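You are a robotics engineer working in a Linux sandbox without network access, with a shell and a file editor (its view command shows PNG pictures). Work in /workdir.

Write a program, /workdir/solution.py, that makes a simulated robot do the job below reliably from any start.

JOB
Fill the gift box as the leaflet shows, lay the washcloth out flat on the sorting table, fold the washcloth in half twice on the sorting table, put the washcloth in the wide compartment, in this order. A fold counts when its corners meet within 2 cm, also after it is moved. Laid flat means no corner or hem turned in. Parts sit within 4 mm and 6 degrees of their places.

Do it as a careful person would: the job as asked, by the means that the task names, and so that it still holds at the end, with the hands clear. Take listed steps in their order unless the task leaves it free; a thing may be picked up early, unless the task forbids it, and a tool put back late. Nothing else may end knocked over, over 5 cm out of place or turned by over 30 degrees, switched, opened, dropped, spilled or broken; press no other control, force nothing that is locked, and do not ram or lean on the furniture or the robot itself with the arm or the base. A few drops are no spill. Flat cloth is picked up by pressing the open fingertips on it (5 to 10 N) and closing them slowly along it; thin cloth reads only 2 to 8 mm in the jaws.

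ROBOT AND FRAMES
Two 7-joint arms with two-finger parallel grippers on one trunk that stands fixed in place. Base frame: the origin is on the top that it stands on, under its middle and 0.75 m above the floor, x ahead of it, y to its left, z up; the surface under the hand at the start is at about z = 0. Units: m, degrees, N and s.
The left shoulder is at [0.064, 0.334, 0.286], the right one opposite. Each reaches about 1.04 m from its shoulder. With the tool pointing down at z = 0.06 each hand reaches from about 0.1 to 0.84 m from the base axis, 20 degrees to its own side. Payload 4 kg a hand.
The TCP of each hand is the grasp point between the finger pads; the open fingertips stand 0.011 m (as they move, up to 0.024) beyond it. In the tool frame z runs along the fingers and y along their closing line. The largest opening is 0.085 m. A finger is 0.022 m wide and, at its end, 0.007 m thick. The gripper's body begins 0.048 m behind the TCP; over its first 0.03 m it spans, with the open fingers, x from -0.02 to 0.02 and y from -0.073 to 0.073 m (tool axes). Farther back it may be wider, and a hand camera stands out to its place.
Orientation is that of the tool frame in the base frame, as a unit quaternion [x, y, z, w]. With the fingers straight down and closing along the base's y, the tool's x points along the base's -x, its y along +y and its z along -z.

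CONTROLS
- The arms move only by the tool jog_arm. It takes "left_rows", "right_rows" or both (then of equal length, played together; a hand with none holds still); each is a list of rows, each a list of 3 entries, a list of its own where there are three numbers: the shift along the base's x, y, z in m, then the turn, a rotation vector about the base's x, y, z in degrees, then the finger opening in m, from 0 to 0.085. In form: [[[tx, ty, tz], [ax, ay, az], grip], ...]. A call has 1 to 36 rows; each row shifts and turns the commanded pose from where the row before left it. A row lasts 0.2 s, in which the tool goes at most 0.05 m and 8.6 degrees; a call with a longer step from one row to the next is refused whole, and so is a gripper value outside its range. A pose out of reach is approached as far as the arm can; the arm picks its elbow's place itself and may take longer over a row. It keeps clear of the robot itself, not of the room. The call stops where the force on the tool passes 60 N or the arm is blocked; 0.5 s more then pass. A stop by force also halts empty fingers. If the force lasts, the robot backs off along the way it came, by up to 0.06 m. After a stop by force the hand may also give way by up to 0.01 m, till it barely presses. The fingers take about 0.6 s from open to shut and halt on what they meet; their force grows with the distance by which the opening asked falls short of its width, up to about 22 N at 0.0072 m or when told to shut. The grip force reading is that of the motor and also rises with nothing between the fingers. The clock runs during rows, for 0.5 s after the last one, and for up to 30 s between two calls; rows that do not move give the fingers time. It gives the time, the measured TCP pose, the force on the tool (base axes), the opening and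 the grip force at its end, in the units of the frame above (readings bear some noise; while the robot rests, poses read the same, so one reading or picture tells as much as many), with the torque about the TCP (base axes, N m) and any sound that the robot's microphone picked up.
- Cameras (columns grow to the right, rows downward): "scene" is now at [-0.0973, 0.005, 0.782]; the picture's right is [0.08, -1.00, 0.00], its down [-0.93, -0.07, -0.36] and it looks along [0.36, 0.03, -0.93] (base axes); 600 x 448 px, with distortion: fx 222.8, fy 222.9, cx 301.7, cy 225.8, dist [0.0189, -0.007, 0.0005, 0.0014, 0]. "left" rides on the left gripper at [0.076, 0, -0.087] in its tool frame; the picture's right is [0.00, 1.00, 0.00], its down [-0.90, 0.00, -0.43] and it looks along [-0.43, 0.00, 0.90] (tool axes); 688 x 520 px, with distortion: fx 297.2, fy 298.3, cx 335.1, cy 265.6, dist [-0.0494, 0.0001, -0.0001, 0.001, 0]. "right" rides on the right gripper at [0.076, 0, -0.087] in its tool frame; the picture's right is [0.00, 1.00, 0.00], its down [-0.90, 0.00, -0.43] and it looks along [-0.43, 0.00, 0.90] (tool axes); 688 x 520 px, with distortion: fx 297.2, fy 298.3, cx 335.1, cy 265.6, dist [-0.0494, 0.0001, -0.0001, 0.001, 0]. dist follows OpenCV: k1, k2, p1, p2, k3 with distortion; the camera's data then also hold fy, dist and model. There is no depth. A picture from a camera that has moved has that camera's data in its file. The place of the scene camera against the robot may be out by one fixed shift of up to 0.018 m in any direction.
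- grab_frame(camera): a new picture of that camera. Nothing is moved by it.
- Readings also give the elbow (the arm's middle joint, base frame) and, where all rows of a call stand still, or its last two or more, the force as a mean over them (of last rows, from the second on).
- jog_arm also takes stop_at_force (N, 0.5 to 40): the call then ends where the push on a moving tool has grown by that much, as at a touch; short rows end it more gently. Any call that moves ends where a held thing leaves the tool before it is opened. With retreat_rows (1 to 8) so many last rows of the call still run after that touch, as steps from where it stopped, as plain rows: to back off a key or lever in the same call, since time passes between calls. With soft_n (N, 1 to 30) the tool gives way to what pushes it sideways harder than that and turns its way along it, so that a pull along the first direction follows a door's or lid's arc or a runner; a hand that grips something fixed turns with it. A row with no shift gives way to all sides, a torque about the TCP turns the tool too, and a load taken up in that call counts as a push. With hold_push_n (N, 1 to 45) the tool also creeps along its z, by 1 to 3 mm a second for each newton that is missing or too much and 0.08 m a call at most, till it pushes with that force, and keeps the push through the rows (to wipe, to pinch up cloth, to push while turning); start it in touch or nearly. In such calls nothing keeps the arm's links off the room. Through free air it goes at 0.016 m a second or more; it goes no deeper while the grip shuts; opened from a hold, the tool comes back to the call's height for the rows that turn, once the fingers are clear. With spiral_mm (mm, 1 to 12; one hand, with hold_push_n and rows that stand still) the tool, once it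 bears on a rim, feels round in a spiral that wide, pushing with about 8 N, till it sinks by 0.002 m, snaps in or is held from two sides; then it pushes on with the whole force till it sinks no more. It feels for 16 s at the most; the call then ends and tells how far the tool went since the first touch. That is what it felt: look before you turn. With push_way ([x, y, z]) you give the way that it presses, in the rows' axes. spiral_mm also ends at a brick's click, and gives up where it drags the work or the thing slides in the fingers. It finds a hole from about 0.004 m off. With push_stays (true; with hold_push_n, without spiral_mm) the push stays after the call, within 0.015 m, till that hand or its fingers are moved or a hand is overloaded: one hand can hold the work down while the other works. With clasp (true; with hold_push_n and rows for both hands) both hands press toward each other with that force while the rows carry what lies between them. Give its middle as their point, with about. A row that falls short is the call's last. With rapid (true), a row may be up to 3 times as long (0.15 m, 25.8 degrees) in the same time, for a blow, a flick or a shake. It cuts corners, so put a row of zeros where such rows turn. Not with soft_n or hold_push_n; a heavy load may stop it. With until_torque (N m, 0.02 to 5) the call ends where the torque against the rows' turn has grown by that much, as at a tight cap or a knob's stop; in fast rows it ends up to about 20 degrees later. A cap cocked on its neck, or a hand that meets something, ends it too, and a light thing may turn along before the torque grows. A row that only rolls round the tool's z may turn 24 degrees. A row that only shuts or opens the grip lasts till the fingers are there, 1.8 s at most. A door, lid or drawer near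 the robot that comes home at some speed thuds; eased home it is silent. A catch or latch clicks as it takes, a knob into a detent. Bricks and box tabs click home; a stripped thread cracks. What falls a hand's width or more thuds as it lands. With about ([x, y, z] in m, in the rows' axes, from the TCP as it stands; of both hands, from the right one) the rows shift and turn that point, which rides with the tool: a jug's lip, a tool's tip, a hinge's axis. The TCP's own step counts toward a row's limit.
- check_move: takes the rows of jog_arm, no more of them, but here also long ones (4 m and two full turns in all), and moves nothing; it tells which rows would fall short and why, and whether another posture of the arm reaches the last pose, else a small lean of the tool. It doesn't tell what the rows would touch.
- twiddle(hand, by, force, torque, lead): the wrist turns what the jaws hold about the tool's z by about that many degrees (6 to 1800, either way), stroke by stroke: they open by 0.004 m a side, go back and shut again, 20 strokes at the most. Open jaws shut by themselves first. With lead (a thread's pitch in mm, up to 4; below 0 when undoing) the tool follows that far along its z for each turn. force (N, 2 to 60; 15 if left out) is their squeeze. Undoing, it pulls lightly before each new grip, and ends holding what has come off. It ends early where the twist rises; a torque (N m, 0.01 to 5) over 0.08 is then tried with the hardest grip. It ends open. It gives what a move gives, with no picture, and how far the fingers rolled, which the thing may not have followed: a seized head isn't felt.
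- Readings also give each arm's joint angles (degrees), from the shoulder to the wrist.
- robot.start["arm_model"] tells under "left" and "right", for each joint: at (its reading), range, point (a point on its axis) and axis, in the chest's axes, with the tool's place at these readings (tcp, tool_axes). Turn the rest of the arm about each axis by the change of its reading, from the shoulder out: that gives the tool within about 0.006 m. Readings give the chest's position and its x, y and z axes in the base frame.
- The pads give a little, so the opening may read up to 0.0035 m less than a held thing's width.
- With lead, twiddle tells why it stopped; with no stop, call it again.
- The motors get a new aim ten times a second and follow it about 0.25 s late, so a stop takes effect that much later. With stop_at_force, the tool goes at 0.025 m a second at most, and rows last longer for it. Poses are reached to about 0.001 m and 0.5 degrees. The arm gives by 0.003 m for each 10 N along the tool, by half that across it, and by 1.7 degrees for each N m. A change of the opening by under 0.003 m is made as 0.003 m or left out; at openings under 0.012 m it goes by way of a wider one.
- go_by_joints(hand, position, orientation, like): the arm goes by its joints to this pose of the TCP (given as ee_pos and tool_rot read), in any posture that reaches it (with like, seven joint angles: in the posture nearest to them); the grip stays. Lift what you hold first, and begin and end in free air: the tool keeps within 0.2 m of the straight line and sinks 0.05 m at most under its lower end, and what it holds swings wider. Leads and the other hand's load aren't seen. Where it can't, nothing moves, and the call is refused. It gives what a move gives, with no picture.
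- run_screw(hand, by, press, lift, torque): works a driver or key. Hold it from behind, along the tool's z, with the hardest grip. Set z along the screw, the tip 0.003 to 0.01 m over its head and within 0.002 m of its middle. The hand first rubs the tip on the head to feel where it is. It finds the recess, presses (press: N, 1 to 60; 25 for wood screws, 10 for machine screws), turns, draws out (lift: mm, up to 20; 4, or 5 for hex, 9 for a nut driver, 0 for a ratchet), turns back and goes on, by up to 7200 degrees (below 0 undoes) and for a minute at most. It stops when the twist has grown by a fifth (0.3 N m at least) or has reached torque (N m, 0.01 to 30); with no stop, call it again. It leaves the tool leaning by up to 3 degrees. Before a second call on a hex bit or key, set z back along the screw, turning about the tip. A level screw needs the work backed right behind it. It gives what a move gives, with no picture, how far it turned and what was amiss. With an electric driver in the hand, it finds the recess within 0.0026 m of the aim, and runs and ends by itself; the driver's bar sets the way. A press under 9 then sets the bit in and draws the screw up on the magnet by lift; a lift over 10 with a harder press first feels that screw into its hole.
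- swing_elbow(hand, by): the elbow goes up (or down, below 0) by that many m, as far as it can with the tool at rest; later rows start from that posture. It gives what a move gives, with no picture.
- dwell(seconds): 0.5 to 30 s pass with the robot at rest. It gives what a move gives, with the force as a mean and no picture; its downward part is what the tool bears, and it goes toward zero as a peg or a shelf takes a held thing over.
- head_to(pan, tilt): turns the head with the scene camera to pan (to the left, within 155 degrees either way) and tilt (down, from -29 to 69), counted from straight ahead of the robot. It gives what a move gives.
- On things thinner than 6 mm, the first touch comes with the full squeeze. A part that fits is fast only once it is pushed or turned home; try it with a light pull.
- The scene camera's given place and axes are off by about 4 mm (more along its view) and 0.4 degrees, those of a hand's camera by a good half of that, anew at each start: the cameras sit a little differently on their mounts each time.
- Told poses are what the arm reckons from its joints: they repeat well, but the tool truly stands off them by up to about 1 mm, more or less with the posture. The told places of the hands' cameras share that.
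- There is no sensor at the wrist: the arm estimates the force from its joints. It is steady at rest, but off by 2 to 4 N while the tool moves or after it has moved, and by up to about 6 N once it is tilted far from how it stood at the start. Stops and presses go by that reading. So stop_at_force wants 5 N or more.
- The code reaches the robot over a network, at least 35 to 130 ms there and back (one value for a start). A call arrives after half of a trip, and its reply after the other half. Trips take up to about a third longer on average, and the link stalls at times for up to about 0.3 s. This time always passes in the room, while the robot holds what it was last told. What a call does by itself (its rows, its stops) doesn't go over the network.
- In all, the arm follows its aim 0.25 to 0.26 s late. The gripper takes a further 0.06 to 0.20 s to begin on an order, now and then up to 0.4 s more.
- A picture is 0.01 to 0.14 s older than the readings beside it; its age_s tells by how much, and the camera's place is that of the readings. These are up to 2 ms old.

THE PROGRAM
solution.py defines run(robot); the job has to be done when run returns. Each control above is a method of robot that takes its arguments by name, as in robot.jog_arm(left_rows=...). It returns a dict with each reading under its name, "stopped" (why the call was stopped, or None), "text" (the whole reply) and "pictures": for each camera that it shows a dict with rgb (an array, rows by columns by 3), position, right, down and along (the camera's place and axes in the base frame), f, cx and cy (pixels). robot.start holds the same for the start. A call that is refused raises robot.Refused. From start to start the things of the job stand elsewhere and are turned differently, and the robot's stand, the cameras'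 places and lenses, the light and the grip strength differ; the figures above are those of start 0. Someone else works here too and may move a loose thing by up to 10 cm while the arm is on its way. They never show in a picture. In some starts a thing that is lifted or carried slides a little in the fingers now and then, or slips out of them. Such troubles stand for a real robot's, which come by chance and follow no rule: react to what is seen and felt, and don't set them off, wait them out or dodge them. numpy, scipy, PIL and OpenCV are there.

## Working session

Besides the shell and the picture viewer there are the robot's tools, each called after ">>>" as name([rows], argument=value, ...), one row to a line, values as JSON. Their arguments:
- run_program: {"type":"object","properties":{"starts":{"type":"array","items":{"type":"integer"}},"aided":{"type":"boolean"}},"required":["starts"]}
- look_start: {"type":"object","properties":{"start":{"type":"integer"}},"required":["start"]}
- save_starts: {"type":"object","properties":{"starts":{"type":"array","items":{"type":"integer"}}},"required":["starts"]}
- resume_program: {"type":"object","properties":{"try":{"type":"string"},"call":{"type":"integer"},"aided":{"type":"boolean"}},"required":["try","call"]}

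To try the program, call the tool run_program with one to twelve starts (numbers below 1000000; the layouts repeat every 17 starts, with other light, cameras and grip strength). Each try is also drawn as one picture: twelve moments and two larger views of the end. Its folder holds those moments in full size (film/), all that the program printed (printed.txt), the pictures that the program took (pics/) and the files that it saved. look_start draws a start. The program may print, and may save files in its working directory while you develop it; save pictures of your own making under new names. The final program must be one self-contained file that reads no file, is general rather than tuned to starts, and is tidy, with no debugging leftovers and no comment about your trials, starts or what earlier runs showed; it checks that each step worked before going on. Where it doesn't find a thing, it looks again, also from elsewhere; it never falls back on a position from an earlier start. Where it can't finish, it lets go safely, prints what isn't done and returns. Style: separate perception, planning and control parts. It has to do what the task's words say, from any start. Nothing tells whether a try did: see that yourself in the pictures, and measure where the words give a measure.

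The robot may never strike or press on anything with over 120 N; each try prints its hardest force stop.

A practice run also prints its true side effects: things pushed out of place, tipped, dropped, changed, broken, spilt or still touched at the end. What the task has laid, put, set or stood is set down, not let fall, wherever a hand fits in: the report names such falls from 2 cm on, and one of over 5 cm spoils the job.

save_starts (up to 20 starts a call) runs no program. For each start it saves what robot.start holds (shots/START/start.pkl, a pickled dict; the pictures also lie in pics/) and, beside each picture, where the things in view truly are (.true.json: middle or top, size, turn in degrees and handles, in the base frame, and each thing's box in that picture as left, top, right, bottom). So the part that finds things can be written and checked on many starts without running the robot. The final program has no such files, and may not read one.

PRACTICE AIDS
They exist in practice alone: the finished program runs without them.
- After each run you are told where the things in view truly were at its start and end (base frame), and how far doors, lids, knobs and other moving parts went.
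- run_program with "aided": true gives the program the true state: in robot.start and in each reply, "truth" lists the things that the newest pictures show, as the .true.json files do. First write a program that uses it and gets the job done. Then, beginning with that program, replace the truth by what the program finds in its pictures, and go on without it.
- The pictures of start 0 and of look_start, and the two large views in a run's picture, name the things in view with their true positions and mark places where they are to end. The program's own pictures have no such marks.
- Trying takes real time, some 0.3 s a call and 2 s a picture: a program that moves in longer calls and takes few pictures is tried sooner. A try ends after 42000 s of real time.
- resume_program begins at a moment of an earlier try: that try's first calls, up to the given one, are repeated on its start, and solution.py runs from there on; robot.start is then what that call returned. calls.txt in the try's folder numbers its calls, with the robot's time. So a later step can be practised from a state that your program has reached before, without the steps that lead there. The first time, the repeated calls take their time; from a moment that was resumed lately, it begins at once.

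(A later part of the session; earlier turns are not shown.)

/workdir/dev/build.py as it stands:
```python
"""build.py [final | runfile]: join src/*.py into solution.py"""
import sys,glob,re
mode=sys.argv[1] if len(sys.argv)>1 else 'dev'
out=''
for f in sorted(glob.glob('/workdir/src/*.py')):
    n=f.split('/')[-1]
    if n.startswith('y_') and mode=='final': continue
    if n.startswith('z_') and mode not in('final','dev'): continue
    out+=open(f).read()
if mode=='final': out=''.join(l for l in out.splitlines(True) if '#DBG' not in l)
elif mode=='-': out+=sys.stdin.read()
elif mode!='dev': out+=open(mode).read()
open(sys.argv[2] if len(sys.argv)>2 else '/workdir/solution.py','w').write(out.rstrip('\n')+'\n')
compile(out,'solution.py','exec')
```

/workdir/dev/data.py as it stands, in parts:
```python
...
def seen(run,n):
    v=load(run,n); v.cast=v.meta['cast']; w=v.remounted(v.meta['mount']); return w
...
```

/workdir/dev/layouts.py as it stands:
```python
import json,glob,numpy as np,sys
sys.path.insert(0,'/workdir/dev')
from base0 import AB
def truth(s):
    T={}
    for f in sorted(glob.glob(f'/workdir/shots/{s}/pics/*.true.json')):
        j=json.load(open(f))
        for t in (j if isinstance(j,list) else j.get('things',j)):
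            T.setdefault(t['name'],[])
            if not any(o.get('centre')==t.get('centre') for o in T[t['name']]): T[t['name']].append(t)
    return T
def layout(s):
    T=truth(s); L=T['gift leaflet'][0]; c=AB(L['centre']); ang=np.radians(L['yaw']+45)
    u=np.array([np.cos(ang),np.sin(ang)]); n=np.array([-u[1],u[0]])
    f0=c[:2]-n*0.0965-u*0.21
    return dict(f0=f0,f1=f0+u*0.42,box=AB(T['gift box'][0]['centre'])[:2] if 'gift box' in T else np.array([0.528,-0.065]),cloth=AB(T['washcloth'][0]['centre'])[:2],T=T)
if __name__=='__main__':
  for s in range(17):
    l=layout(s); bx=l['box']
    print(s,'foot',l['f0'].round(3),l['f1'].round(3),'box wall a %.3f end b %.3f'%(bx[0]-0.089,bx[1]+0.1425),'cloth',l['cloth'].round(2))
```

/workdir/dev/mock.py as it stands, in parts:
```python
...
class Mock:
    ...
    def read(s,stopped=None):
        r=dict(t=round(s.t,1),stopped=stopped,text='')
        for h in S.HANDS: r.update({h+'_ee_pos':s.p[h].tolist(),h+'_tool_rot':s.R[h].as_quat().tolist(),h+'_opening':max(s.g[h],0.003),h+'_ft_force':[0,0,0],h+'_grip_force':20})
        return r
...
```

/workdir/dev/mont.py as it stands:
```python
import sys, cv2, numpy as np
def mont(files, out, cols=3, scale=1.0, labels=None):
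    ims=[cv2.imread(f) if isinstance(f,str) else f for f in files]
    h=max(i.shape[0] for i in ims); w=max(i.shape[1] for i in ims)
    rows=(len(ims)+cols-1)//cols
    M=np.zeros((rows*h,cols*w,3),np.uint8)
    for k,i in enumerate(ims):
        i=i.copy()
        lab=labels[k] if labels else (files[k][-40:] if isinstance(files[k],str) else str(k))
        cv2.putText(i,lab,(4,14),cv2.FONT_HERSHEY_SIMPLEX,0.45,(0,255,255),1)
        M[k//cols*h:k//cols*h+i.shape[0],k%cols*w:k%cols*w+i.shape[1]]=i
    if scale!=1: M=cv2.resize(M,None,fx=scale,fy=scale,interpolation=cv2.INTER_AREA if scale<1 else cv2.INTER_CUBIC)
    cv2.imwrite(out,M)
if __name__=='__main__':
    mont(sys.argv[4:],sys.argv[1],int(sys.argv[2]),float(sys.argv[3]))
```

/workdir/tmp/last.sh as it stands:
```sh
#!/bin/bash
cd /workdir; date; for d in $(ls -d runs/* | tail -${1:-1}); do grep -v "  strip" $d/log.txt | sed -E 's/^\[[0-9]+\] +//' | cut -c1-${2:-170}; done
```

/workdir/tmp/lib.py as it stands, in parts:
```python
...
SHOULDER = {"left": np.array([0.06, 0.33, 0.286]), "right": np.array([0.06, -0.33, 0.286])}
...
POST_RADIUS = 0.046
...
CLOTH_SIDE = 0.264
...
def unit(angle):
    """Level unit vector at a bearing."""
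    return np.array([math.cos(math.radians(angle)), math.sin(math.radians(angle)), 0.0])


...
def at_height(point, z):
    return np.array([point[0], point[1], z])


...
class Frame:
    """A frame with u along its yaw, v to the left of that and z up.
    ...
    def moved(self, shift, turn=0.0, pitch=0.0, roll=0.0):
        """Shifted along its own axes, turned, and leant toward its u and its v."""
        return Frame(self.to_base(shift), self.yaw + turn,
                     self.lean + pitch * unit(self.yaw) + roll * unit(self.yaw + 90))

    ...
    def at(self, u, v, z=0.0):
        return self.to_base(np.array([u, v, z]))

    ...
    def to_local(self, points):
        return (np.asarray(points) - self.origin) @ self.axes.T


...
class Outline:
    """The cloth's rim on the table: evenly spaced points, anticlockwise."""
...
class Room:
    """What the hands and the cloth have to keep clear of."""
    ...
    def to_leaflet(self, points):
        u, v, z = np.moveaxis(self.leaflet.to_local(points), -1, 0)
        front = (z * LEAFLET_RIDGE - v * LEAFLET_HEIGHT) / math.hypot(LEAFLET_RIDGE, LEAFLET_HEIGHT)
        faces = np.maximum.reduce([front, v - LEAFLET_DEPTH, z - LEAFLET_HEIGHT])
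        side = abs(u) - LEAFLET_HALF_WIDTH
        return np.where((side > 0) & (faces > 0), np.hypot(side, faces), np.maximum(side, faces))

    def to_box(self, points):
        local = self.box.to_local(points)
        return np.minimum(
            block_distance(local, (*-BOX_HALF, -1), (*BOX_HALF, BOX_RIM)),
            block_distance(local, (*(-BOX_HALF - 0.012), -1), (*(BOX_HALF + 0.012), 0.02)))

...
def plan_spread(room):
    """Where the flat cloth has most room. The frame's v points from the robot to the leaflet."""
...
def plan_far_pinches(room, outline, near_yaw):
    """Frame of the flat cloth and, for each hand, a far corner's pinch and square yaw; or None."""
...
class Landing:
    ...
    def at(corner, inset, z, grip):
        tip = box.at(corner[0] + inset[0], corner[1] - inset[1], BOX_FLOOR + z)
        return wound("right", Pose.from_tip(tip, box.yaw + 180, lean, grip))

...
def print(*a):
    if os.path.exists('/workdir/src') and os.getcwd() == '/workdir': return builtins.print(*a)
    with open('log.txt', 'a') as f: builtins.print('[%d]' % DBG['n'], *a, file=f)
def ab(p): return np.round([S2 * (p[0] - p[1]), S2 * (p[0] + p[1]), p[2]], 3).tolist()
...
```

```bash
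cd /workdir; tmp/last.sh 2
```

```text
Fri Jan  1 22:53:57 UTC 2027
('113_start156', 11, 18, 0.003)
box (array([ 0.7, -0.2,  0. ]), '-0.32', 68)
box error at the strip [  0.2 -87.2   0. ]
above strip in box [-0.7  0.5 84. ] yaw -1.0 tilt 0 | box [0. 0. 0.] 0.0 0 | in hand [0.4, 0.2, -0.1] y-0.3 t0/0.0@89 op 0.0027 F [ 0.1 -1.1 -1.2]
False
dipped strip in box [-2.1  0.5 39. ] yaw 18.0 tilt 0 | box [0. 0. 0.] 0.0 0 | in hand [0.2, 0.6, -0.0] y0.0 t0/0.1@71 op 0.0027 F [ 0.3  0.6 -1.7]
False
level strip in box [-0.7  0.5 39. ] yaw 0.0 tilt 0 | box [-1.4 -0.   0. ] 0.0 0 | in hand [0.5, 0.3, -0.3] y0.2 t0/0.0@126 op 0.0027 F [ 0.5 -1.1 -1.4]
trim [-0.2  0.2 -0.3] -0.16 -> [-0.5  0.  -0.1] 0.20
trimmed strip in box [-0.7  0.5 39. ] yaw 0.0 tilt 0 | box [-1.4 -0.   0. ] 0.0 0 | in hand [0.2, 0.2, -0.1] y0.5 t0/0.0@98 op 0.0027 F [ 0.3 -1.3 -0.8]
seat -0.0001 0 0 [-0.2 -1.1  1.6] False
seated strip in box [-1.4 -0.2  0. ] yaw 0.0 tilt 0 | box [-0.7  0.7  0. ] 0.0 0 | in hand [0.5, 0.3, 0.1] y0.4 t0/0.0@93 op 0.0027 F [ 0.6 -0.9  1.6]
('113_start156', 11, 18, -0.003)
box (array([ 0.7, -0.2,  0. ]), '-0.33', 68)
box error at the strip [  0.2 -87.2   0. ]
above strip in box [-0.7  0.5 84. ] yaw -1.0 tilt 0 | box [0. 0. 0.] 0.0 0 | in hand [0.4, 0.2, -0.1] y-0.3 t0/0.0@89 op 0.0027 F [ 0.1 -1.1 -1.2]
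False
dipped strip in box [ 3.5  0.5 39. ] yaw 18.0 tilt 0 | box [0. 0. 0.] 0.0 0 | in hand [0.3, 0.4, -0.4] y0.4 t0/0.2@-105 op 0.0027 F [ 0.2  0.2 -0.5]
False
level strip in box [ 0.7  1.9 39. ] yaw 0.0 tilt 0 | box [ 2.1 -0.7  0. ] 0.0 0 | in hand [1.0, 0.0, 0.3] y0.2 t0/0.2@23 op 0.0032 F [-1.8  0.6 -1.4]
trim [0. 0. 0.] 0.00 -> [0. 0. 0.] 0.00
trimmed strip in box [ 0.7  1.9 39. ] yaw 0.0 tilt 0 | box [ 2.1 -0.7  0. ] 0.0 0 | in hand [1.0, 0.0, 0.3] y0.2 t0/0.2@23 op 0.0032 F [-1.6  0.6 -1.6]
seat 0.0265 0 0 [-2.3  0.3 -2.2] True
seat 0.0204 0 0 [-3.6  0.5  0.1] True
failed it does not go in
failed strip in box [ 0.7  0.5 21. ] yaw 0.0 tilt 0 | box [ 2.1 -0.7  0. ] 0.0 0 | in hand [1.0, 0.2, 0.6] y0.2 t0/0.3@-22 op 0.0032 F [-2.9 -2.2  0.1]
```

```bash
cd /workdir; cat src/f_parts.py src/d_view.py
```

```text
# ======================================================================================
# Perception: jars, strips and the leaflet's plan
# ======================================================================================

# Hue, its tolerance and the least saturation of each jar, under white light.
COLOURS = {"orange": (25, 12, 0.66), "yellow": (49, 11, 0.55), "green": (137, 30, 0.25),
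           "blue": (217, 16, 0.36), "purple": (259, 23, 0.22), "pink": (329, 24, 0.2)}
ROUND = np.array([unit(angle) for angle in range(0, 361, 15)])
LID_BORDER = Edges([(LID_RADIUS * a, LID_RADIUS * b, -unit(bearing(a + b)))
                    for a, b in zip(ROUND, ROUND[1:])])
JAR_HULL = np.concatenate([radius * ROUND[1:] - UP * depth for radius, depth in (
    (LID_RADIUS, 0), (JAR_RADIUS, 0.02), (JAR_RADIUS, 0.028), (JAR_RADIUS, JAR_HEIGHT))])


def white_of(view, box):
    """The colour in which this camera shows the white floor of the empty box."""
    floor = Grid(box, (-0.05, 0.05), (0.02, 0.1), 0.005).points(BOX_FLOOR)
    colour = np.median(view.sample(view.rgb, floor).reshape(-1, 3), axis=0)
    return colour / colour.mean()


def colour_mask(hsv, colour, floor=0.05):
    hue, tolerance, saturation = COLOURS[colour]
    return ((abs(wrap(hsv[..., 0] - hue)) < tolerance) & (hsv[..., 1] > saturation)
            & (hsv[..., 2] > floor))


def patches(mask, least):
    """Contours of the patches in `mask` that have at least so many pixels."""
    mask = cv2.morphologyEx(mask.astype(np.uint8), cv2.MORPH_OPEN, np.ones((3, 3)))
    contours = cv2.findContours(mask, cv2.RETR_EXTERNAL, cv2.CHAIN_APPROX_NONE)[0]
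    return [contour[:, 0] for contour in contours if cv2.contourArea(contour) >= least]


def spot_jars(view, colour):
    """Rough places of the patches that have a jar's colour and size, the likeliest first."""
    found = []
    for pixels in patches(colour_mask(view.hsv, colour), 60):
        if view.rays(pixels)[:, 2].max() < -0.2:
            rim = view.on_level(pixels, 0.06)
            area = cv2.contourArea(rim[:, :2].astype(np.float32))
            if 0.0006 < area < 0.0045:
                found.append((abs(area - 0.002), rim.mean(0)))
    return [place for _, place in sorted(found, key=lambda pair: pair[0])]


def outline_jar(views, colour, place):
    """The frame on the lid of the jar near `place`, by its coloured silhouette; or None.

    The lid and the shoulder have to fill the silhouette; label and shadow may hide the rest.
    """
    ways, reaches = ROUND[1:, :2].T, []
    for view in views:
        near = [pixels for pixels in patches(colour_mask(view.hsv, colour), 30)
                if span(view.on_level(pixels.mean(0), 0.05)[0], place) < 0.06]
        if not near:
            return None
        reaches.append((np.concatenate(near) @ ways).max(0) + 0.8)

    def frame(state):
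        return Frame(state[:3], 0.0, at_height(state[3:], 0) * 1000).moved((0, 0, JAR_HEIGHT / 2))

    def misses(state):
        models = [view.project(frame(state).to_base(JAR_HULL)) @ ways for view in views]
        return np.concatenate([np.clip(reach, model[:-len(ways.T)].max(0), model.max(0)) - reach
                               for model, reach in zip(models, reaches)])

    state = guess = np.r_[at_height(place, 0.038), 0, 0]
    for slack in (4, 1):
        state = least_squares(lambda s: np.r_[misses(s), (s - guess)[2:] / [0.004, 0.015, 0.015]],
                              state, loss="cauchy", f_scale=slack, x_scale=0.01).x
    return frame(state) if (abs(misses(state)) < 1.5).mean() > 0.6 else None


def fit_lid(views, colour, lid, play=(0.01, 0.01, 0.005, 0, 15, 15), least=18):
    """The frame on the jar's lid near `lid`, by the lid's rim and the jar's flanks; or None."""
    if lid is None or not all(lid_shows(view, colour, lid) for view in views):
        return None
    sights = []
    for view in views:
        unlike = view.log_rgb - np.median(view.sample(view.log_rgb, lid.to_base(0.01 * ROUND)), axis=0)
        ways = bearing(lid.to_local(view.position)) + np.r_[-108:-60:12, 60:108:12]
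        flanks = Edges([(JAR_RADIUS * unit(way) - UP * 0.021, JAR_RADIUS * unit(way + 12) - UP * 0.021,
                         -unit(way + 6)) for way in ways])
        sights += [(view, -np.sqrt(np.linalg.norm(unlike, axis=2) + 0.3), LID_BORDER),
                   (view, -np.sqrt(2 * unlike.std(2) + 0.3), flanks)]
    fit = fit_edges(sights, lid, (0.004, 0.002, 0.001), 0.02, play)
    DBG["lid_fit"] = fit #DBG
    return fit.frame if fit.pieces > least * len(views) else None


def lid_shows(view, colour, lid):
    coloured = colour_mask(view.hsv, colour) & view.past_fingers
    return view.sample(coloured, lid.to_base(0.012 * ROUND)).mean() > 0.9


def strip_borders(length, seen_from):
    """Top and ends of the strip's face on its +v (1) or -v (-1) side."""
    u, v = length / 2, seen_from * STRIP_THICKNESS / 2
    return Edges([((0.004 - u, v, 0), (u - 0.004, v, 0), -UP)]
                 + [((side * u, v, -0.036), (side * u, v, -0.002), -side * unit(0))
                    for side in (-1, 1)], piece=0.008)


def fit_strip(view, length, strip):
    """The strip near `strip`, with the share of its silhouette that shows as the agreement."""
    edges = strip_borders(length, np.sign(strip.to_local(view.position)[1]))
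    fit = fit_edges([(view, view.brown - 0.2 * view.log_rgb[..., 1], edges)], strip,
                    (0.005, 0.002, 0.001), 0.015)
    return replace(fit, agreement=fit.pieces / len(edges.points))


def spot_strip(view, length, centre, reach, box, least):
    """The frame on top of a strip that stands outside the narrow compartment, or None.

    Brown faces are tried in turn; `least` is the share of its silhouette that has to show.
    """
    u, heights = length / 2, (0.022, 0.032, 0.042)
    marks = np.array([(x, 0, z, 1) for x in np.linspace(0.004 - u, u - 0.004, 12) for z in heights]
                     + [(x, 0, 0.058, -1.5) for x in np.linspace(-u, u, 12)]
                     + [(side * (u + 0.006), 0, z, -3) for side in (-1, 1) for z in heights])
    brown, fits = (view.brown - 0.12) * view.past_fingers, []

    def leave_out(frame, *sides):
        corners = view.project(frame.to_base(list(itertools.product(*sides))))
        cv2.fillConvexPoly(brown, cv2.convexHull(corners.astype(np.int32)), 0.0)

    leave_out(box, (-BOX_HALF[0], BOX_HALF[0]), (-BOX_HALF[1], DIVIDER), (0, BOX_RIM))
    while len(fits) < 5 and not any(fit.agreement > 0.85 for fit in fits):
        frame = search(view, brown, marks, centre, reach, range(-90, 90, 3), 0.002)
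        frame.origin[2] = HOLDER_FLOOR + STRIP_HEIGHT
        fits.append(fit_strip(view, length, frame))
        leave_out(frame, (-u, u), (-0.003, 0.003), (-STRIP_HEIGHT, 0))
    best = max(fits, key=lambda fit: fit.agreement)
    DBG["strip_fit"] = best #DBG
    return best.frame if best.agreement > least else None


def strip_stands(view, length, strip):
    """Whether, seen at a slant, the card's brown ends where the top of `strip` is."""
    side, along = np.sign(strip.to_local(view.position)[1]), np.linspace(-0.45, 0.45, 25) * length
    face, behind = (strip.to_base([(u, side * v, z) for u in along]) for v, z in ((0.002, -0.004), (-0.005, 0)))
    seen = view.sample(view.past_fingers, face) > 0.99
    DBG["stands"] = (seen.sum(), seen.any() and np.median((view.sample(view.brown, face) - view.sample(view.brown, behind))[seen])) #DBG
    return seen.any() and np.median((view.sample(view.brown, face) - view.sample(view.brown, behind))[seen]) > 0.04


def jar_stands(view, colour, lid):
    """Whether the jar's lid shows within the tolerance of `lid`."""
    found = fit_lid([view], colour, lid, (0.01, 0.01, 0, 0, 0, 0), least=10)
    DBG["stands"] = found and np.round(lid.to_local(found.origin) * 1e3, 1) #DBG
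    return found is not None and span(found.origin, lid.origin) < 0.0033


def read_plan(view, leaflet):
    """The colours in the leaflet's view from above: the row at the divider, then the outer one."""
    cell = 0.001
    u, up = np.meshgrid(np.arange(-LEAFLET_HALF_WIDTH, LEAFLET_HALF_WIDTH, cell),
                        np.arange(0, 0.15, cell))
    face = leaflet.to_base(u[..., None] * unit(0) + up[..., None] * FACE_UP)
    hsv = view.sample(view.hsv, face) * view.sample(view.past_fingers, face)[..., None]
    hsv[..., 0] = view.at_pixels(view.hsv[..., 0], view.project(face).round())
    hsv[..., 1] *= 1.25
    discs = {}
    for colour in COLOURS:
        circles = [(cv2.minEnclosingCircle(pixels), cv2.contourArea(pixels))
                   for pixels in patches(colour_mask(hsv, colour), 60)]
        discs[colour] = [np.array(centre) for (centre, radius), area in circles
                         if area > 0.6 * math.pi * radius ** 2]
    for centres in itertools.product(*discs.values()):
        order = sorted(zip(discs, centres), key=lambda pair: -pair[1][1])
        rows = [sorted(row, key=lambda pair: pair[1][0]) for row in (order[:3], order[3:])]
        places = np.array([[centre for _, centre in row] for row in rows])
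        if max(np.ptp(places[..., 0], axis=0).max(), np.ptp(places[..., 1], axis=1).max()) < 5:
            return [[colour for colour, _ in row] for row in rows]
    return None


# ======================================================================================
# Perception: cameras and colours
# ======================================================================================

class View:
    """A picture with its camera and, for a hand's camera, the opening of the fingers before it."""

    def __init__(self, picture, cast=np.ones(3), opening=WIDE_OPEN):
        self.rgb, self.cast, self.opening = np.asarray(picture["rgb"]), cast, opening
        self.position = np.array(picture["position"], float)
        axes = np.array([picture[key] for key in ("right", "down", "along")], float)
        self.axes = Rotation.from_matrix(axes).as_matrix()
        self.matrix = np.array([[picture["f"], 0, picture["cx"]],
                                [0, picture.get("fy", picture["f"]), picture["cy"]], [0, 0, 1]])
        self.dist = np.array(picture.get("dist", np.zeros(5)), float)

    def remounted(self, error):
        """This view with its camera shifted (m) and turned (rad) in its own axes."""
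        view = copy.copy(self)
        view.position = self.position + error[:3] @ self.axes
        view.axes = Rotation.from_rotvec(error[3:]).as_matrix().T @ self.axes
        return view

    def project(self, points):
        local = (np.asarray(points) - self.position) @ self.axes.T
        depth = np.maximum(local[..., 2], 1e-4)
        x, y = local[..., 0] / depth, local[..., 1] / depth
        k1, k2, p1, p2 = self.dist[:4]
        r2 = np.minimum(x * x + y * y, 4.0)
        k = 1 + k1 * r2 + k2 * r2 * r2
        x, y = (x * k + 2 * p1 * x * y + p2 * (r2 + 2 * x * x),
                y * k + p1 * (r2 + 2 * y * y) + 2 * p2 * x * y)
        pixels = np.stack([x, y], -1) * np.diag(self.matrix)[:2] + self.matrix[:2, 2]
        return np.clip(pixels, -1e4, 1e4)

    def rays(self, pixels):
        flat = cv2.undistortPoints(np.array(pixels, float).reshape(-1, 1, 2), self.matrix, self.dist)
        return np.column_stack([flat.reshape(-1, 2), np.ones(len(flat))]) @ self.axes

    def on_level(self, pixels, z):
        """Where the pixels' rays meet the level at height z."""
        rays = self.rays(pixels)
        return self.position + rays * (z - self.position[2]) / rays[:, 2:]

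    @cached_property
    def log_rgb(self):
        return np.log(cv2.GaussianBlur(self.rgb.astype(np.float32), (0, 0), 0.7) + 4)

    @cached_property
    def magenta(self):
        """Red and blue against green: little changed by shadow or by warm or cold light."""
        return self.log_rgb @ np.float32([1, -2, 1])

    @cached_property
    def past_fingers(self):
        """The part of the picture that the fingers leave free."""
        rows, columns = np.indices(self.rgb.shape[:2])
        if self.opening is None:
            return rows >= 0
        x = (columns - self.matrix[0, 2]) / self.matrix[0, 0]
        y = (rows - self.matrix[1, 2]) / self.matrix[1, 1]
        if self.opening < 0.014:
            return y < np.maximum(0.11, 0.5 * abs(x))
        return (y < 0.11) | ((abs(x) < 0.3) & (y < 0.58))

    @cached_property
    def white(self):
        """The darkest channel, as a share of what is bright in the picture."""
        darkest = cv2.GaussianBlur(self.rgb.astype(np.float32), (0, 0), 0.6).min(2)
        return darkest / np.percentile(darkest, 95)

    @cached_property
    def hsv(self):
        """Hue (degrees), saturation and value, freed of the camera's colour cast."""
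        neutral = cv2.GaussianBlur(self.rgb.astype(np.float32), (0, 0), 0.7) / (255 * self.cast)
        return cv2.cvtColor(neutral.astype(np.float32), cv2.COLOR_RGB2HSV)

    @cached_property
    def brown(self):
        """Red against green, which tells card from wood; dulled where a jar's colour shows."""
        red = cv2.GaussianBlur(self.log_rgb @ np.float32([1, -1, 0]), (0, 0), 0.7)
        red -= math.log(self.cast[0] / self.cast[1])
        gaudy = (self.hsv[..., 1] > 0.68) | (abs(wrap(self.hsv[..., 0] - 40)) > 35) | (red > 0.45)
        gaudy = cv2.morphologyEx(gaudy.astype(np.uint8), cv2.MORPH_OPEN, np.ones((5, 5)))
        return np.where(cv2.dilate(gaudy, np.ones((5, 5))), 0.12, np.clip(red, 0.08, 0.32))

    @staticmethod
    def at_pixels(image, pixels):
        """Values of `image` at pixels; 0 outside."""
        flat = np.reshape(pixels, (-1, pixels.shape[-2], 2)).astype(np.float32)
        values = cv2.remap(np.asarray(image, np.float32), flat, None, cv2.INTER_LINEAR)
        return values.reshape(pixels.shape[:-1] + image.shape[2:])

    def sample(self, image, points):
        """Values of `image`, which is as large as the picture, at points in the room."""
        return self.at_pixels(image, self.project(points))


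class Grid:
    """A raster on a level of the room, for pictures seen from straight above."""

    def __init__(self, frame, u_range, v_range, cell):
        self.frame, self.cell = frame, cell
        self.u, self.v = np.arange(*u_range, cell), np.arange(*v_range, cell)

    def points(self, z):
        u, v = np.meshgrid(self.u, self.v)
        return self.frame.to_base(np.stack([u, v, np.full_like(u, z)], -1))

    def to_base(self, cells, z=0.0):
        """Points in the room for (column, row) pairs."""
        local = np.asarray(cells, float) * self.cell + [self.u[0], self.v[0]]
        return self.frame.to_base(np.concatenate([local, np.full_like(local[..., :1], z)], -1))

    def to_cells(self, points):
        return (self.frame.to_local(points)[..., :2] - [self.u[0], self.v[0]]) / self.cell
```

```bash
cd /workdir; cat src/j_room.py
```

```text
# ======================================================================================
# Planning: room and reach
# ======================================================================================

PARKED = {"left": Pose(np.array([0.42, 0.12, 0.38]), 150.0, np.zeros(3), WIDE_OPEN),
          "right": Pose(np.array([0.25, -0.7, 0.28]), 135.0, np.zeros(3), WIDE_OPEN)}


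@lru_cache
def hand_hull(opening):
    """Points on the outside of the gripper, its camera and the wrist, in the tool frame."""
    tip, half = finger_length(opening), opening / 2
    edge = np.array([[0.011, half + 0.007, tip], [0.011, half + 0.012, tip - 0.036],
                     [0.02, half + 0.029, tip - 0.041], [0.02, 0.063 + half / 4, -0.055],
                     [0.02, 0.063 + half / 4, -0.065], [0.03, 0.045, -0.085]])
    finger = np.concatenate([np.linspace(a, b, count, endpoint=False)
                             for a, b, count in zip(edge, edge[1:], (8, 4, 4, 2, 4))] + [edge[-1:]])
    fingers = [finger * [x, y, 1] for x in (-1, -0.33, 0.33, 1) for y in (-1, 1)]
    blocks = [list(itertools.product(*sides)) for sides in (
        ((0.064, 0.098), (-0.016, 0.016), (-0.113, -0.08)),
        ((-0.056, -0.028), (-0.02, 0.02), (-0.117, -0.08)),
        ((0.078,), (-0.046, 0, 0.046), (-0.166, -0.14)))]
    wrist = [unit(angle) * POST_RADIUS + UP * z for angle in range(0, 360, 45)
             for z in np.arange(-0.31, -0.09, 0.035)]
    return np.concatenate(fingers + blocks + [wrist])


def block_distance(points, low, high):
    beyond = np.maximum(np.subtract(low, points), np.subtract(points, high))
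    return np.linalg.norm(np.maximum(beyond, 0), axis=-1) + np.minimum(beyond.max(-1), 0)


def post_distance(points, foot, radius, height):
    aside = np.linalg.norm(points[..., :2] - np.asarray(foot)[:2], axis=-1) - radius
    return np.maximum(aside, points[..., 2] - height)


class Room:
    """What the hands and the cloth have to keep clear of."""

    def __init__(self):
        self.leaflet = None
        self.box = None
        self.jars = {}
        self.partitions = []

    def move_box(self, box):
        """The jars share the board with the box."""
        self.jars = {colour: lid.carried(self.box, box) for colour, lid in self.jars.items()}
        self.box = box

    def note_packed(self, part):
        top = part.goal(self.box)
        if part.colour:
            self.jars[part.colour] = top
        else:
            ends = [top.at(side * part.length / 2, 0) for side in (-1, 1)]
            self.partitions.append(tuple(self.box.to_local(ends)))

    def over_box(self, point):
        return (abs(self.box.to_local(point)[:2]) < BOX_HALF).all()

    def among_jars(self, point):
        u, v, _ = self.box.to_local(point)
        return abs(u) < BOX_HALF[0] + 0.03 and -BOX_HALF[1] - 0.06 < v < DIVIDER

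    @staticmethod
    def to_robot(points, reserve):
        mast = np.minimum(post_distance(points, (0, 0), POST_RADIUS, 0.06),
                          block_distance(points, (-0.1, -0.028, 0.05), (0.066, 0.028, 0.1)))
        pole = block_distance(points, (-0.12, -0.025, 0.1), (0.015, 0.025, 0.6))
        return np.minimum.reduce([mast, pole] + [
            post_distance(points, SHOULDER[hand], POST_RADIUS, 0.33) - reserve for hand in HANDS])

    def to_leaflet(self, points):
        u, v, z = np.moveaxis(self.leaflet.to_local(points), -1, 0)
        front = (z * LEAFLET_RIDGE - v * LEAFLET_HEIGHT) / math.hypot(LEAFLET_RIDGE, LEAFLET_HEIGHT)
        faces = np.maximum.reduce([front, v - LEAFLET_DEPTH, z - LEAFLET_HEIGHT])
        side = abs(u) - LEAFLET_HALF_WIDTH
        return np.where((side > 0) & (faces > 0), np.hypot(side, faces), np.maximum(side, faces))

    def to_box(self, points):
        local = self.box.to_local(points)
        return np.minimum(
            block_distance(local, (*-BOX_HALF, -1), (*BOX_HALF, BOX_RIM)),
            block_distance(local, (*(-BOX_HALF - 0.012), -1), (*(BOX_HALF + 0.012), 0.02)))

    def to_walls(self, points):
        """Distance to the open box: its floor, its walls and the strips that are in it."""
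        local = self.box.to_local(points)
        ends = [(start, end) for start, end, _ in box_walls()] + self.partitions
        return np.minimum.reduce([local[..., 2] - BOX_FLOOR] + [
            block_distance(local, np.minimum(start, end) - [0.002, 0.002, 1],
                           np.maximum(start, end) + [0.002, 0.002, 0]) for start, end in ends])

    def distance(self, points, reserve=0.0, inside=False):
        points = np.asarray(points)
        distances = [self.to_robot(points, reserve)]
        if self.leaflet:
            distances.append(self.to_leaflet(points))
        if self.box:
            distances.append(self.to_walls(points) if inside else self.to_box(points))
        for lid in self.jars.values():
            local = lid.to_local(points)
            distances += [np.maximum(post_distance(local, (0, 0), radius, top), -JAR_HEIGHT - local[..., 2])
                          for radius, top in ((LID_RADIUS + 0.001, 0.0), (JAR_RADIUS, -0.016))]
        return np.minimum.reduce(distances)

    def clearance(self, *poses, inside=False):
        """Least room around the hand; the robot keeps a reserve of its own from its posts."""
        hulls = [pose.p + hand_hull(pose.grip) @ pose.rot.T for pose in poses]
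        return self.distance(np.concatenate(hulls), 0.013, inside).min()


def in_reach(hand, pose):
    """Whether the arm, elbow up, can take the pose with the yaw as it is counted."""
    wrist = wrist_of(pose)
    if not 0.252 < math.dist(wrist, SHOULDER[hand]) < UPPER_ARM + FOREARM - 0.008:
        return False
    forearm = (wrist - highest_elbow(hand, pose)) / FOREARM
    bend = math.degrees(math.acos(np.clip(forearm @ pose.rot[:, 2], -1, 1)))
    return bend < 114 and 10 < pose.yaw - wrist_bearing(hand, pose) < 350


def leans(most, step=5):
    """Level lean vectors up to `most` degrees, the smallest first."""
    return [np.zeros(3)] + [unit(way) * size for size in range(step, most + 1, step)
                            for way in range(0, 360, 30)]


def plan_pose(room, hand, tip, yaw, lean=(0, 0, 0), grips=(0.0,), margin=0.008, most=40):
    """The pose nearest to the wanted lean that has its fingertips at `tip`, or None."""
    for extra in leans(most):
        poses = [Pose.from_tip(tip, yaw, extra + lean, grip) for grip in grips]
        if in_reach(hand, poses[0]) and room.clearance(*poses) > margin:
            return poses[0]
    return None


def plan_view(room, hand, target, height, yaws):
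    """An open hand whose camera is `height` above `target`, with it in the free part of the picture."""
    for extra in leans(30):
        for yaw in yaws:
            pose = Pose(np.zeros(3), yaw, extra, WIDE_OPEN)
            camera = pose.rot @ [CAMERA_OFFSET, 0, -CAMERA_HEIGHT]
            sight = pose.rot @ [-0.14, 0, 1]
            pose = wound(hand, pose.shifted(target - camera - sight * height))
            if in_reach(hand, pose) and room.clearance(pose) > 0.025:
                return pose
    raise Failed("no place to look from")


def plan_route(room, start, goal, lowest=0.09):
    """Poses that lead from `start` to `goal` over whatever stands between."""
    def clear(a, b):
        return room.clearance(*(a.blend(b, share) for share in np.linspace(0, 1, 13)))

    need = min(0.025, room.clearance(start) - 0.003, room.clearance(goal) - 0.003)
    for height in np.arange(lowest, 0.4, 0.04):
        up = start.raised(max(0.0, height - start.p[2]))
        over = goal.raised(max(0.0, height - goal.p[2]))
        if clear(up, over) > need:
            break
    return [pose for pose, end in ((up, start), (over, goal)) if pose.p[2] > end.p[2]] + [goal]
```

```bash
cd /workdir; cat tmp/lay17.py; cat src/h_cloth_seen.py; python3 - <<'E'
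import glob,re
tot=0
for f in sorted(glob.glob('runs/*/log.txt')):
    L=[l for l in open(f) if 'survey t' in l or 'lower' in l or 'strip [' in l]
    t=open(f).read()
    if int(f[5:8]) not in (46,65,96,113): continue
    s=re.findall(r'survey t (\S+) area (\S+) flat (\w+)',t)
    print(f[5:-8], int(f[14:17])%17, ' '.join(a+('*' if b=='True' else '') for _,a,b in s), re.findall(r'Folding starts over: (.{25})',t))
E
```

```text
import sys,re,pickle,collections; sys.path.insert(0,'/workdir'); sys.path.insert(0,'/workdir/dev')
import solution; from solution import *
from layouts import truth
def room_of(s):
    T=truth(s); room=Room(); L=T['gift leaflet'][0]
    room.leaflet=Frame(at_height(L['centre'],0)-unit(L['yaw']+90)*0.0965,L['yaw'])
    B=T['gift box'][0] if 'gift box' in T else dict(centre=[0.327,-0.419,0],yaw=-45)
    room.box=Frame(at_height(B['centre'],0),B['yaw'])
    u,v,_=room.leaflet.to_local(SHOULDER['right']); by=min(0.038,v+POST_RADIUS+CLOTH_SIDE+0.052)
    if by>=0.008: room.leaflet=room.leaflet.moved([0,by,0])
    return room,by
def footb(room,a):
    o,u=np.array(ab(room.leaflet.origin)),np.array(ab(unit(room.leaflet.yaw)*100))
    return o[1]+(a-o[0])*u[1]/u[0]
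if __name__=='__main__':
  solution.print=lambda *a:None
  for s in range(17):
    room,by=room_of(s); sp=plan_spread(room); st=plan_strip(room,sp); lane=plan_lane(room)
    out=''
    for off in ((0,0),(-0.02,0.01),(0.025,0)):
        lower={h:st.at(side*CLOTH_SIDE/2+off[0],-side*off[1]) for h,side in SIDE.items()}
        for h,l in first_fold_landings(lower,st).items():
            try: p=l.approach(room,h); q=l.release(room,h); out+=' %.0f/%.0f'%(max(np.linalg.norm(x.lean) for x in p),np.linalg.norm(q[0].lean))
            except Failed: out+=' FAIL'
        try: pn=plan_second_fold(room,st.at(0.135+off[0],0.068),st.yaw); out+=' L%.0f'%np.linalg.norm(pn[0].lean) if pn else ' sl%.0f'%(1e3*span(*[p.p for p in plan_slide(room,Frame(st.at(off[0],0.068),st.yaw),st.at(0.135+off[0],0.068))[::5]]))
        except Failed: out+=' FAIL2'
        try: pn,ps,_=plan_stow(room,Frame(st.at(0.033+off[0],0.068),st.yaw+90),(0.135,0.14)); out+=' S'
        except Failed: out+=' FAIL3'
        out+=' |'
    print(s,'sp',ab(sp.origin)[:2],round(sp.yaw+45),'st',ab(st.origin)[:2],out)
# ======================================================================================
# Perception: the washcloth
# ======================================================================================

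PINK = 0.26
END_FROM_FOLD = 0.066
# Heights at which the rim of the folded cloth shows.
ONE_FOLD, TWO_FOLDS = 0.011, 0.02


@dataclass
class Corner:
    """A convex corner of the cloth's outline."""
    point: np.ndarray
    inward: float
    angle: float
    blunt: float
    index: int

    @property
    def flaw(self):
        """0 for a crisp right angle, 1 and more for what is unlike the corner of a hem."""
        return max(abs(self.angle - 88) / 20, self.blunt / 0.006)


class Outline:
    """The cloth's rim on the table: evenly spaced points, anticlockwise."""

    SPACING = 0.002

    def __init__(self, points, seen):
        lengths = np.r_[0, np.cumsum(np.linalg.norm(np.diff(points, axis=0), axis=1))]
        along = np.arange(0, lengths[-1], self.SPACING)
        self.points = np.column_stack([np.interp(along, lengths, points[:, k]) for k in range(3)])
        self.seen = np.interp(along, lengths, seen.astype(float)) > 0.99
        moments = cv2.moments(self.points[:, :2].astype(np.float32) * 1000)
        self.area = moments["m00"] / 1e6
        self.centre = np.array([moments["m10"], moments["m01"], 0]) / moments["m00"] / 1000

    @property
    def whole(self):
        return self.seen.mean() > 0.97

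    def stretch(self, index, start, end):
        """Indices of the points from `start` to `end` metres along the rim from `index`."""
        steps = np.arange(round(start / self.SPACING), round(end / self.SPACING) + 1)
        return (index + steps) % len(self.points)

    def line(self, index, start, end):
        """Middle and direction of the rim over a stretch."""
        points = self.points[self.stretch(index, start, end)]
        way = np.linalg.svd(points - points.mean(0))[2][0]
        return points.mean(0), way * np.sign(way @ (points[-1] - points[0]))

    def along(self, corner, length):
        """The point on the rim that is `length` metres, anticlockwise, from a corner."""
        middle, way = self.line(corner.index, length - 0.025, length + 0.025)
        return middle + way * (length - (middle - corner.point) @ way)

    @cached_property
    def corners(self):
        reach = round(0.016 / self.SPACING)
        back = self.points - np.roll(self.points, reach, 0)
        ahead = np.roll(self.points, -reach, 0) - self.points
        turn = np.degrees(np.arctan2(np.cross(back, ahead)[:, 2], (back * ahead).sum(1)))
        peaks = (turn > 35) & (turn == ndimage.maximum_filter1d(turn, 2 * reach + 1, mode="wrap"))
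        found = []
        for index in np.flatnonzero(peaks):
            if not self.seen[self.stretch(index, -0.012, 0.012)].all():
                continue
            (a, into), (b, out) = self.line(index, -0.03, -0.005), self.line(index, 0.005, 0.03)
            angle = 180 - wrap(bearing(out) - bearing(into)) % 360
            if not 15 < angle < 150:
                continue
            apex = crossing(a, into, b, out)
            inward = out - into
            near = self.points[self.stretch(index, -0.012, 0.012)]
            blunt = max(0.0, ((near - apex) @ unit(bearing(inward))).min())
            point = apex + unit(bearing(inward)) * max(0.0, blunt - 0.0015)
            found.append(Corner(point, bearing(inward), angle, blunt, int(index)))
        return found

    def corner_near(self, point, within, flaw=math.inf):
        near = [corner for corner in self.corners
                if span(corner.point, point) < within and corner.flaw < flaw]
        return min(near, key=lambda corner: span(corner.point, point), default=None)

    def rectangle(self):
        """Frame and sides of the tightest rectangle around the rim."""
        centre, sides, yaw = cv2.minAreaRect(self.points[:, :2].astype(np.float32) * 1000)
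        return Frame(at_height(centre, 0) / 1000, yaw), np.array(sides) / 1000


def find_cloth(view, room, z=0.004):
    """Outline of the largest pink patch that is not among the jars, or None."""
    free = view.past_fingers & (cv2.blur(view.rgb.max(2), (3, 3)) > 0.22 * np.median(view.rgb))
    pink = (view.magenta > PINK) & (view.log_rgb[..., 0] > view.log_rgb[..., 2] - 0.05)
    mask = cv2.morphologyEx((pink & free).astype(np.uint8), cv2.MORPH_OPEN, np.ones((2, 2)))
    mask = np.roll(mask, (-1, -1), (0, 1)) | mask & pink
    open_view = cv2.erode(free.astype(np.uint8), np.ones((7, 7)), borderValue=0)
    best = None
    for contour in cv2.findContours(mask, cv2.RETR_EXTERNAL, cv2.CHAIN_APPROX_NONE)[0]:
        pixels = contour[::-1 if cv2.contourArea(contour, True) > 0 else 1, 0]
        if cv2.contourArea(contour) < 150 or (view.rays(pixels)[:, 2] > -0.2).any():
            continue
        smooth = ndimage.gaussian_filter1d(pixels.astype(float), 1.0, axis=0, mode="wrap")
        outline = Outline(view.on_level(smooth, z), open_view[pixels[:, 1], pixels[:, 0]] > 0)
        if (outline.area > 0.0012 and not room.among_jars(outline.centre)
                and (best is None or outline.area > best.area)):
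            best = outline
    return best


def flat_corners(outline):
    """The four corners, anticlockwise, if the outline is that of the whole cloth lying flat."""
    corners = sorted((corner for corner in outline.corners if corner.flaw < 1.3),
                     key=lambda corner: -span(corner.point, outline.centre))[:4]
    corners.sort(key=lambda corner: corner.index)
    if len(corners) < 4 or outline.area < 0.93 * CLOTH_SIDE ** 2:
        return None
    sides = [span(a.point, b.point) for a, b in zip(corners, corners[1:] + corners[:1])]
    return corners if min(sides) > CLOTH_SIDE - 0.018 else None


def cloth_frame(outline, near_yaw):
    """Frame and sides of the rectangle around the cloth, with its u near `near_yaw`."""
    frame, sides = outline.rectangle()
    yaw = near_yaw + wrap(frame.yaw - near_yaw, 90)
    return Frame(frame.origin, yaw), sides if abs(wrap(yaw - frame.yaw, 180)) < 45 else sides[::-1]


def far_end(outline, near_yaw):
    """Frame of a cloth folded once, and the middle of its end that faces the box.

    Both are measured from the fold, whose corners are crisp even where the layers are not flush.
    """
    frame, sides = cloth_frame(outline, near_yaw)
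    corners = [outline.corner_near(frame.to_base([*(sides * [side, 1] / 2), 0]), 0.03) for side in (-1, 1)]
    if None in corners:
        raise Failed("the folded cloth has no square corners")
    return (Frame(frame.origin, bearing(corners[1].point - corners[0].point)),
            outline.along(corners[1], -END_FROM_FOLD))


def corner_stack(outline, box):
    """Where the four corners of the pad lie in the box: away from the divider, toward the robot."""
    local = box.to_local(outline.points)[:, :2] * (1, -1)
    near = np.linalg.norm(local - local[local.sum(1).argmin()], axis=1) < 0.035
    return (local[near].min(0) + (0.009, 0.005)) * (1, -1)


def free_hems(outline):
    """Pairs of crisp corners, in anticlockwise order, with a whole straight hem between them."""
    crisp = [corner for corner in outline.corners if corner.flaw < 1]
    pairs = []
    for a, b in zip(crisp, crisp[1:] + crisp[:1]):
        length = span(a.point, b.point)
        along_rim = (b.index - a.index) % len(outline.points) * outline.SPACING
        if abs(length - CLOTH_SIDE) < 0.025 and along_rim < 1.12 * length:
            pairs.append((a, b))
    return pairs


046_start113 11 0.29 1.02* []
046_start114 12 0.26 1.02* []
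046_start115 13 0.35 0.39 0.32 1.00 1.02* 1.02* 1.02* ['the far corners are out o', 'the far corners are out o', 'the far corners are out o']
046_start116 14 0.30 0.29 0.38 0.55 0.95 1.02* []
046_start117 15 0.29 0.28 0.80 0.35 1.03* []
046_start118 16 0.30 1.01* []
046_start119 0 0.29 0.45 0.57 0.58 0.45 1.02* 0.54 0.53 0.53 0.52 0.52 0.52 0.53 0.52 0.53 0.53 []
046_start120 1 0.35 0.59 1.00* 0.77 0.24 0.98 0.98 0.97 0.98 0.27 0.23 0.31 0.48 ['stopped in row 9 (right h']
065_start121 2 0.29 1.01* 0.95 0.94 1.00 1.02* []
065_start122 3 0.29 0.78 0.41 0.35 0.30 0.98 1.02* 0.55 0.58 0.67 1.02* ['the corner to fold onto i']
065_start123 4 0.29 0.34 0.42 0.94 0.96* []
065_start124 5 0.32 0.48 0.55 0.55 0.55 0.55 0.57 0.30 0.34 0.40 1.00* []
065_start125 6 0.27 1.01* []
065_start126 7 0.29 0.46 0.52 0.68 1.02* 0.44 0.61 1.03* ['no room to carry the clot']
065_start127 8 0.30 1.01* []
065_start128 9 0.38 0.94 0.97 0.87 0.86 0.41 0.42 1.01* []
065_start129 10 0.29 0.65 0.20 1.00 0.40 0.56 1.01* 0.52 0.57 0.37 0.89 0.38 1.02* ['no room to carry the clot']
065_start130 11 0.29 0.60 0.46 0.93 1.02* []
065_start131 12 0.26 0.70 0.88 0.89 0.99 1.00 1.00 1.02* 0.53 0.48 0.35 1.03* 0.53 0.54 0.52 0.53 0.93 0.93 1.02* ['stopped in row 4 (left ha', 'no room to carry the clot']
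065_start132 13 0.35 0.75 0.40 0.39 0.44 0.99 1.02* 0.52 0.49 0.53 1.00* 0.56 0.54 0.50 0.99* ['no room to carry the clot', 'no room to carry the clot']
096_start136 0 0.29 1.01* []
096_start137 1  []
096_start138 2 0.29 0.93 0.69 0.70 0.30 1.02* []
096_start139 3 0.28 0.41 0.36 0.33 0.42 1.02* []
096_start140 4 0.29 0.61 0.52 0.96 0.53 0.95 0.96 0.89 1.01* []
096_start141 5 0.31 0.98* []
096_start143 7 0.29 0.42 0.40 0.47 1.00* []
096_start145 9  []
096_start146 10  []
096_start148 12 0.26 0.38 0.48 1.02* 0.43 0.81 1.02* []
096_start150 14 0.29 0.96 0.91 0.28 1.01* []
096_start151 15 0.29 1.02* []
113_start152 16 0.29 1.02* []
113_start153 0 0.29 1.02* []
113_start154 1 0.36 0.62 0.69 0.18 1.02* []
113_start155 2 0.29 0.42 0.36 0.45 0.53 1.01* 0.98 0.98* 0.74 0.74 0.36 0.54 0.92 0.44 0.74 0.94 0.95 0.98 []
113_start156 3  []
113_start157 4 0.29 0.67 0.25 0.95 1.03* []
113_start158 5 0.32 0.57 0.46 0.36 0.63 0.77 0.77 0.52 1.01* []
113_start159 6 0.27 1.01* []
113_start160 7 0.29 0.40 0.45 0.49 1.03* []
113_start161 8 0.29 1.01 1.02* []
113_start162 9 0.38 1.02* []
113_start163 10 0.29 0.90 0.88 0.88 0.90 0.90 0.44 0.70 0.66 0.66 1.01* []
```

```bash
cd /workdir; cat > tmp/far.py <<'E'
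exec(open('dev/data.py').read())
from layouts import truth
def room_of(s):
    T=truth(s); room=Room(); L=T['gift leaflet'][0]
    room.leaflet=Frame(at_height(L['centre'],0)-unit(L['yaw']+90)*0.0965,L['yaw'])
    B=T['gift box'][0] if 'gift box' in T else dict(centre=[0.327,-0.419,0],yaw=-45)
    room.box=Frame(at_height(B['centre'],0),B['yaw'])
    u,v,_=room.leaflet.to_local(SHOULDER['right']); by=min(0.038,v+POST_RADIUS+CLOTH_SIDE+0.052)
    if by>=0.008: room.leaflet=room.leaflet.moved([0,by,0])
    return room,v+POST_RADIUS+CLOTH_SIDE+0.052
def square(f):
    h=CLOTH_SIDE/2; c=[(-h,-h),(h,-h),(h,h),(-h,h),(-h,-h)]
    p=np.concatenate([np.linspace(f.at(*a,0.004),f.at(*b,0.004),100) for a,b in zip(c,c[1:])]); p=np.roll(p,50,0); p=np.r_[p,p[:1]]
    return Outline(p,np.ones(len(p),bool))
if __name__=='__main__':
  for s in range(17):
    room,by=room_of(s); sp=plan_spread(room); h=CLOTH_SIDE/2
    ok=[int(bool(plan_far_pinches(room,square(sp.moved((0,dv,0))),sp.yaw))) for dv in (0,0.004,0.008,0.012,0.016)]
    print(s,'want nudge %.3f'%by,'leaflet yaw',room.leaflet.yaw+45,'spread',ab(sp.origin)[:2],round(sp.yaw+45),'leaflet gap',room.to_leaflet(np.array([sp.at(-h,h,0.003),sp.at(h,h,0.003)]))*1e3,'post gap %.0f'%(1e3*(-sp.to_local(SHOULDER['right'])[1]-h-POST_RADIUS)),'box %.0f'%(1e3*room.to_box(square(sp).points).min()),ok)
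  for n in (98,109,116,190):
    v=seen('113_start155',n); L=v.T['gift leaflet'][0]; room,_=room_of(2); old=room.leaflet
    room.leaflet=Frame(at_height(L['centre'],0)-unit(L['yaw']+90)*0.0965,L['yaw']); sp=plan_spread(room)
    C=np.array(v.T['washcloth'][0]['own_corners']); print(n,old.to_local(room.leaflet.origin)*1e3,L['yaw'],np.round(sp.to_local(C)*1e3).tolist(),room.to_leaflet(C)*1e3)
E
python3 tmp/far.py
```

```text
0 want nudge 0.041 leaflet yaw 10.0 spread [0.234, 0.003] 7 leaflet gap [37.7 31.8] post gap 20 box 46 [1, 1, 1, 1, 1]
1 want nudge -0.010 leaflet yaw -3.0 spread [0.244, 0.011] -3 leaflet gap [62.  35.8] post gap 22 box 46 [1, 1, 1, 1, 1]
2 want nudge 0.039 leaflet yaw -15.0 spread [0.265, 0.007] -9 leaflet gap [48.8 25.1] post gap 16 box 24 [1, 1, 1, 1, 0]
3 want nudge 0.012 leaflet yaw -9.0 spread [0.224, 0.001] 3 leaflet gap [84.3 22.5] post gap 16 box 15 [1, 1, 1, 0, 0]
4 want nudge 0.030 leaflet yaw -14.0 spread [0.233, 0.007] -2 leaflet gap [69.5 22.3] post gap 18 box 11 [1, 1, 1, 0, 0]
5 want nudge 0.026 leaflet yaw 17.0 spread [0.232, 0.008] 14 leaflet gap [54.4 30.5] post gap 26 box 35 [1, 1, 1, 1, 1]
6 want nudge 0.037 leaflet yaw 7.0 spread [0.234, 0.003] 7 leaflet gap [77.2 29.1] post gap 20 box 46 [1, 1, 1, 1, 1]
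7 want nudge 0.003 leaflet yaw 12.0 spread [0.235, 0.003] 9 leaflet gap [141.4  32.1] post gap 20 box 41 [1, 1, 1, 1, 1]
8 want nudge 0.038 leaflet yaw 11.0 spread [0.23, 0.003] 8 leaflet gap [60.6 34.6] post gap 20 box 47 [1, 1, 1, 1, 1]
9 want nudge 0.028 leaflet yaw -4.0 spread [0.256, 0.009] -4 leaflet gap [29.1 29.1] post gap 20 box 33 [1, 1, 1, 1, 1]
10 want nudge 0.007 leaflet yaw -13.0 spread [0.247, 0.002] -4 leaflet gap [56.6 21.1] post gap 12 box 41 [1, 1, 0, 0, 0]
11 want nudge 0.008 leaflet yaw 4.0 spread [0.244, 0.001] 4 leaflet gap [25.9 25.9] post gap 16 box 41 [1, 1, 1, 1, 0]
12 want nudge 0.018 leaflet yaw -8.0 spread [0.262, 0.013] -8 leaflet gap [27.3 27.3] post gap 22 box 20 [1, 1, 1, 1, 0]
13 want nudge 0.018 leaflet yaw 6.0 spread [0.229, 0.003] 6 leaflet gap [30.1 29.1] post gap 20 box 52 [1, 1, 1, 1, 1]
14 want nudge 0.015 leaflet yaw -11.0 spread [0.251, 0.008] -5 leaflet gap [57.  24.2] post gap 18 box 36 [1, 1, 1, 0, 0]
15 want nudge -0.007 leaflet yaw 0.0 spread [0.242, 0.007] 0 leaflet gap [68.5 35.5] post gap 20 box 53 [1, 1, 1, 1, 1]
16 want nudge 0.011 leaflet yaw -13.0 spread [0.247, 0.006] -4 leaflet gap [59.4 23.8] post gap 16 box 41 [1, 1, 1, 0, 0]
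98 [ 2.4 -5.2  0. ] -56.0 [[131.0, 118.0, 14.0], [-123.0, 159.0, 12.0], [-173.0, -98.0, 3.0], [92.0, -140.0, 6.0]] [ 42.5  17.9 235.7 261.4]
109 [ 2.4 -5.2  0. ] -56.0 [[-126.0, 134.0, 8.0], [95.0, 118.0, 4.0], [177.0, -87.0, 3.0], [-90.0, -119.0, 3.0]] [ 37.3  38.4 210.9 250.2]
116 [ 2.4 -5.2  0. ] -56.0 [[-122.0, 140.0, 4.0], [139.0, 149.0, 3.0], [152.0, -113.0, 3.0], [-117.0, -104.0, 3.0]] [ 29.5   9.7 233.9 238.6]
190 [ 2.4 -5.2  0. ] -56.0 [[-77.0, -128.0, 3.0], [-134.0, 128.0, 3.0], [98.0, 90.0, 4.0], [176.0, -62.0, 4.0]] [257.2  39.7  63.  189.4]
```

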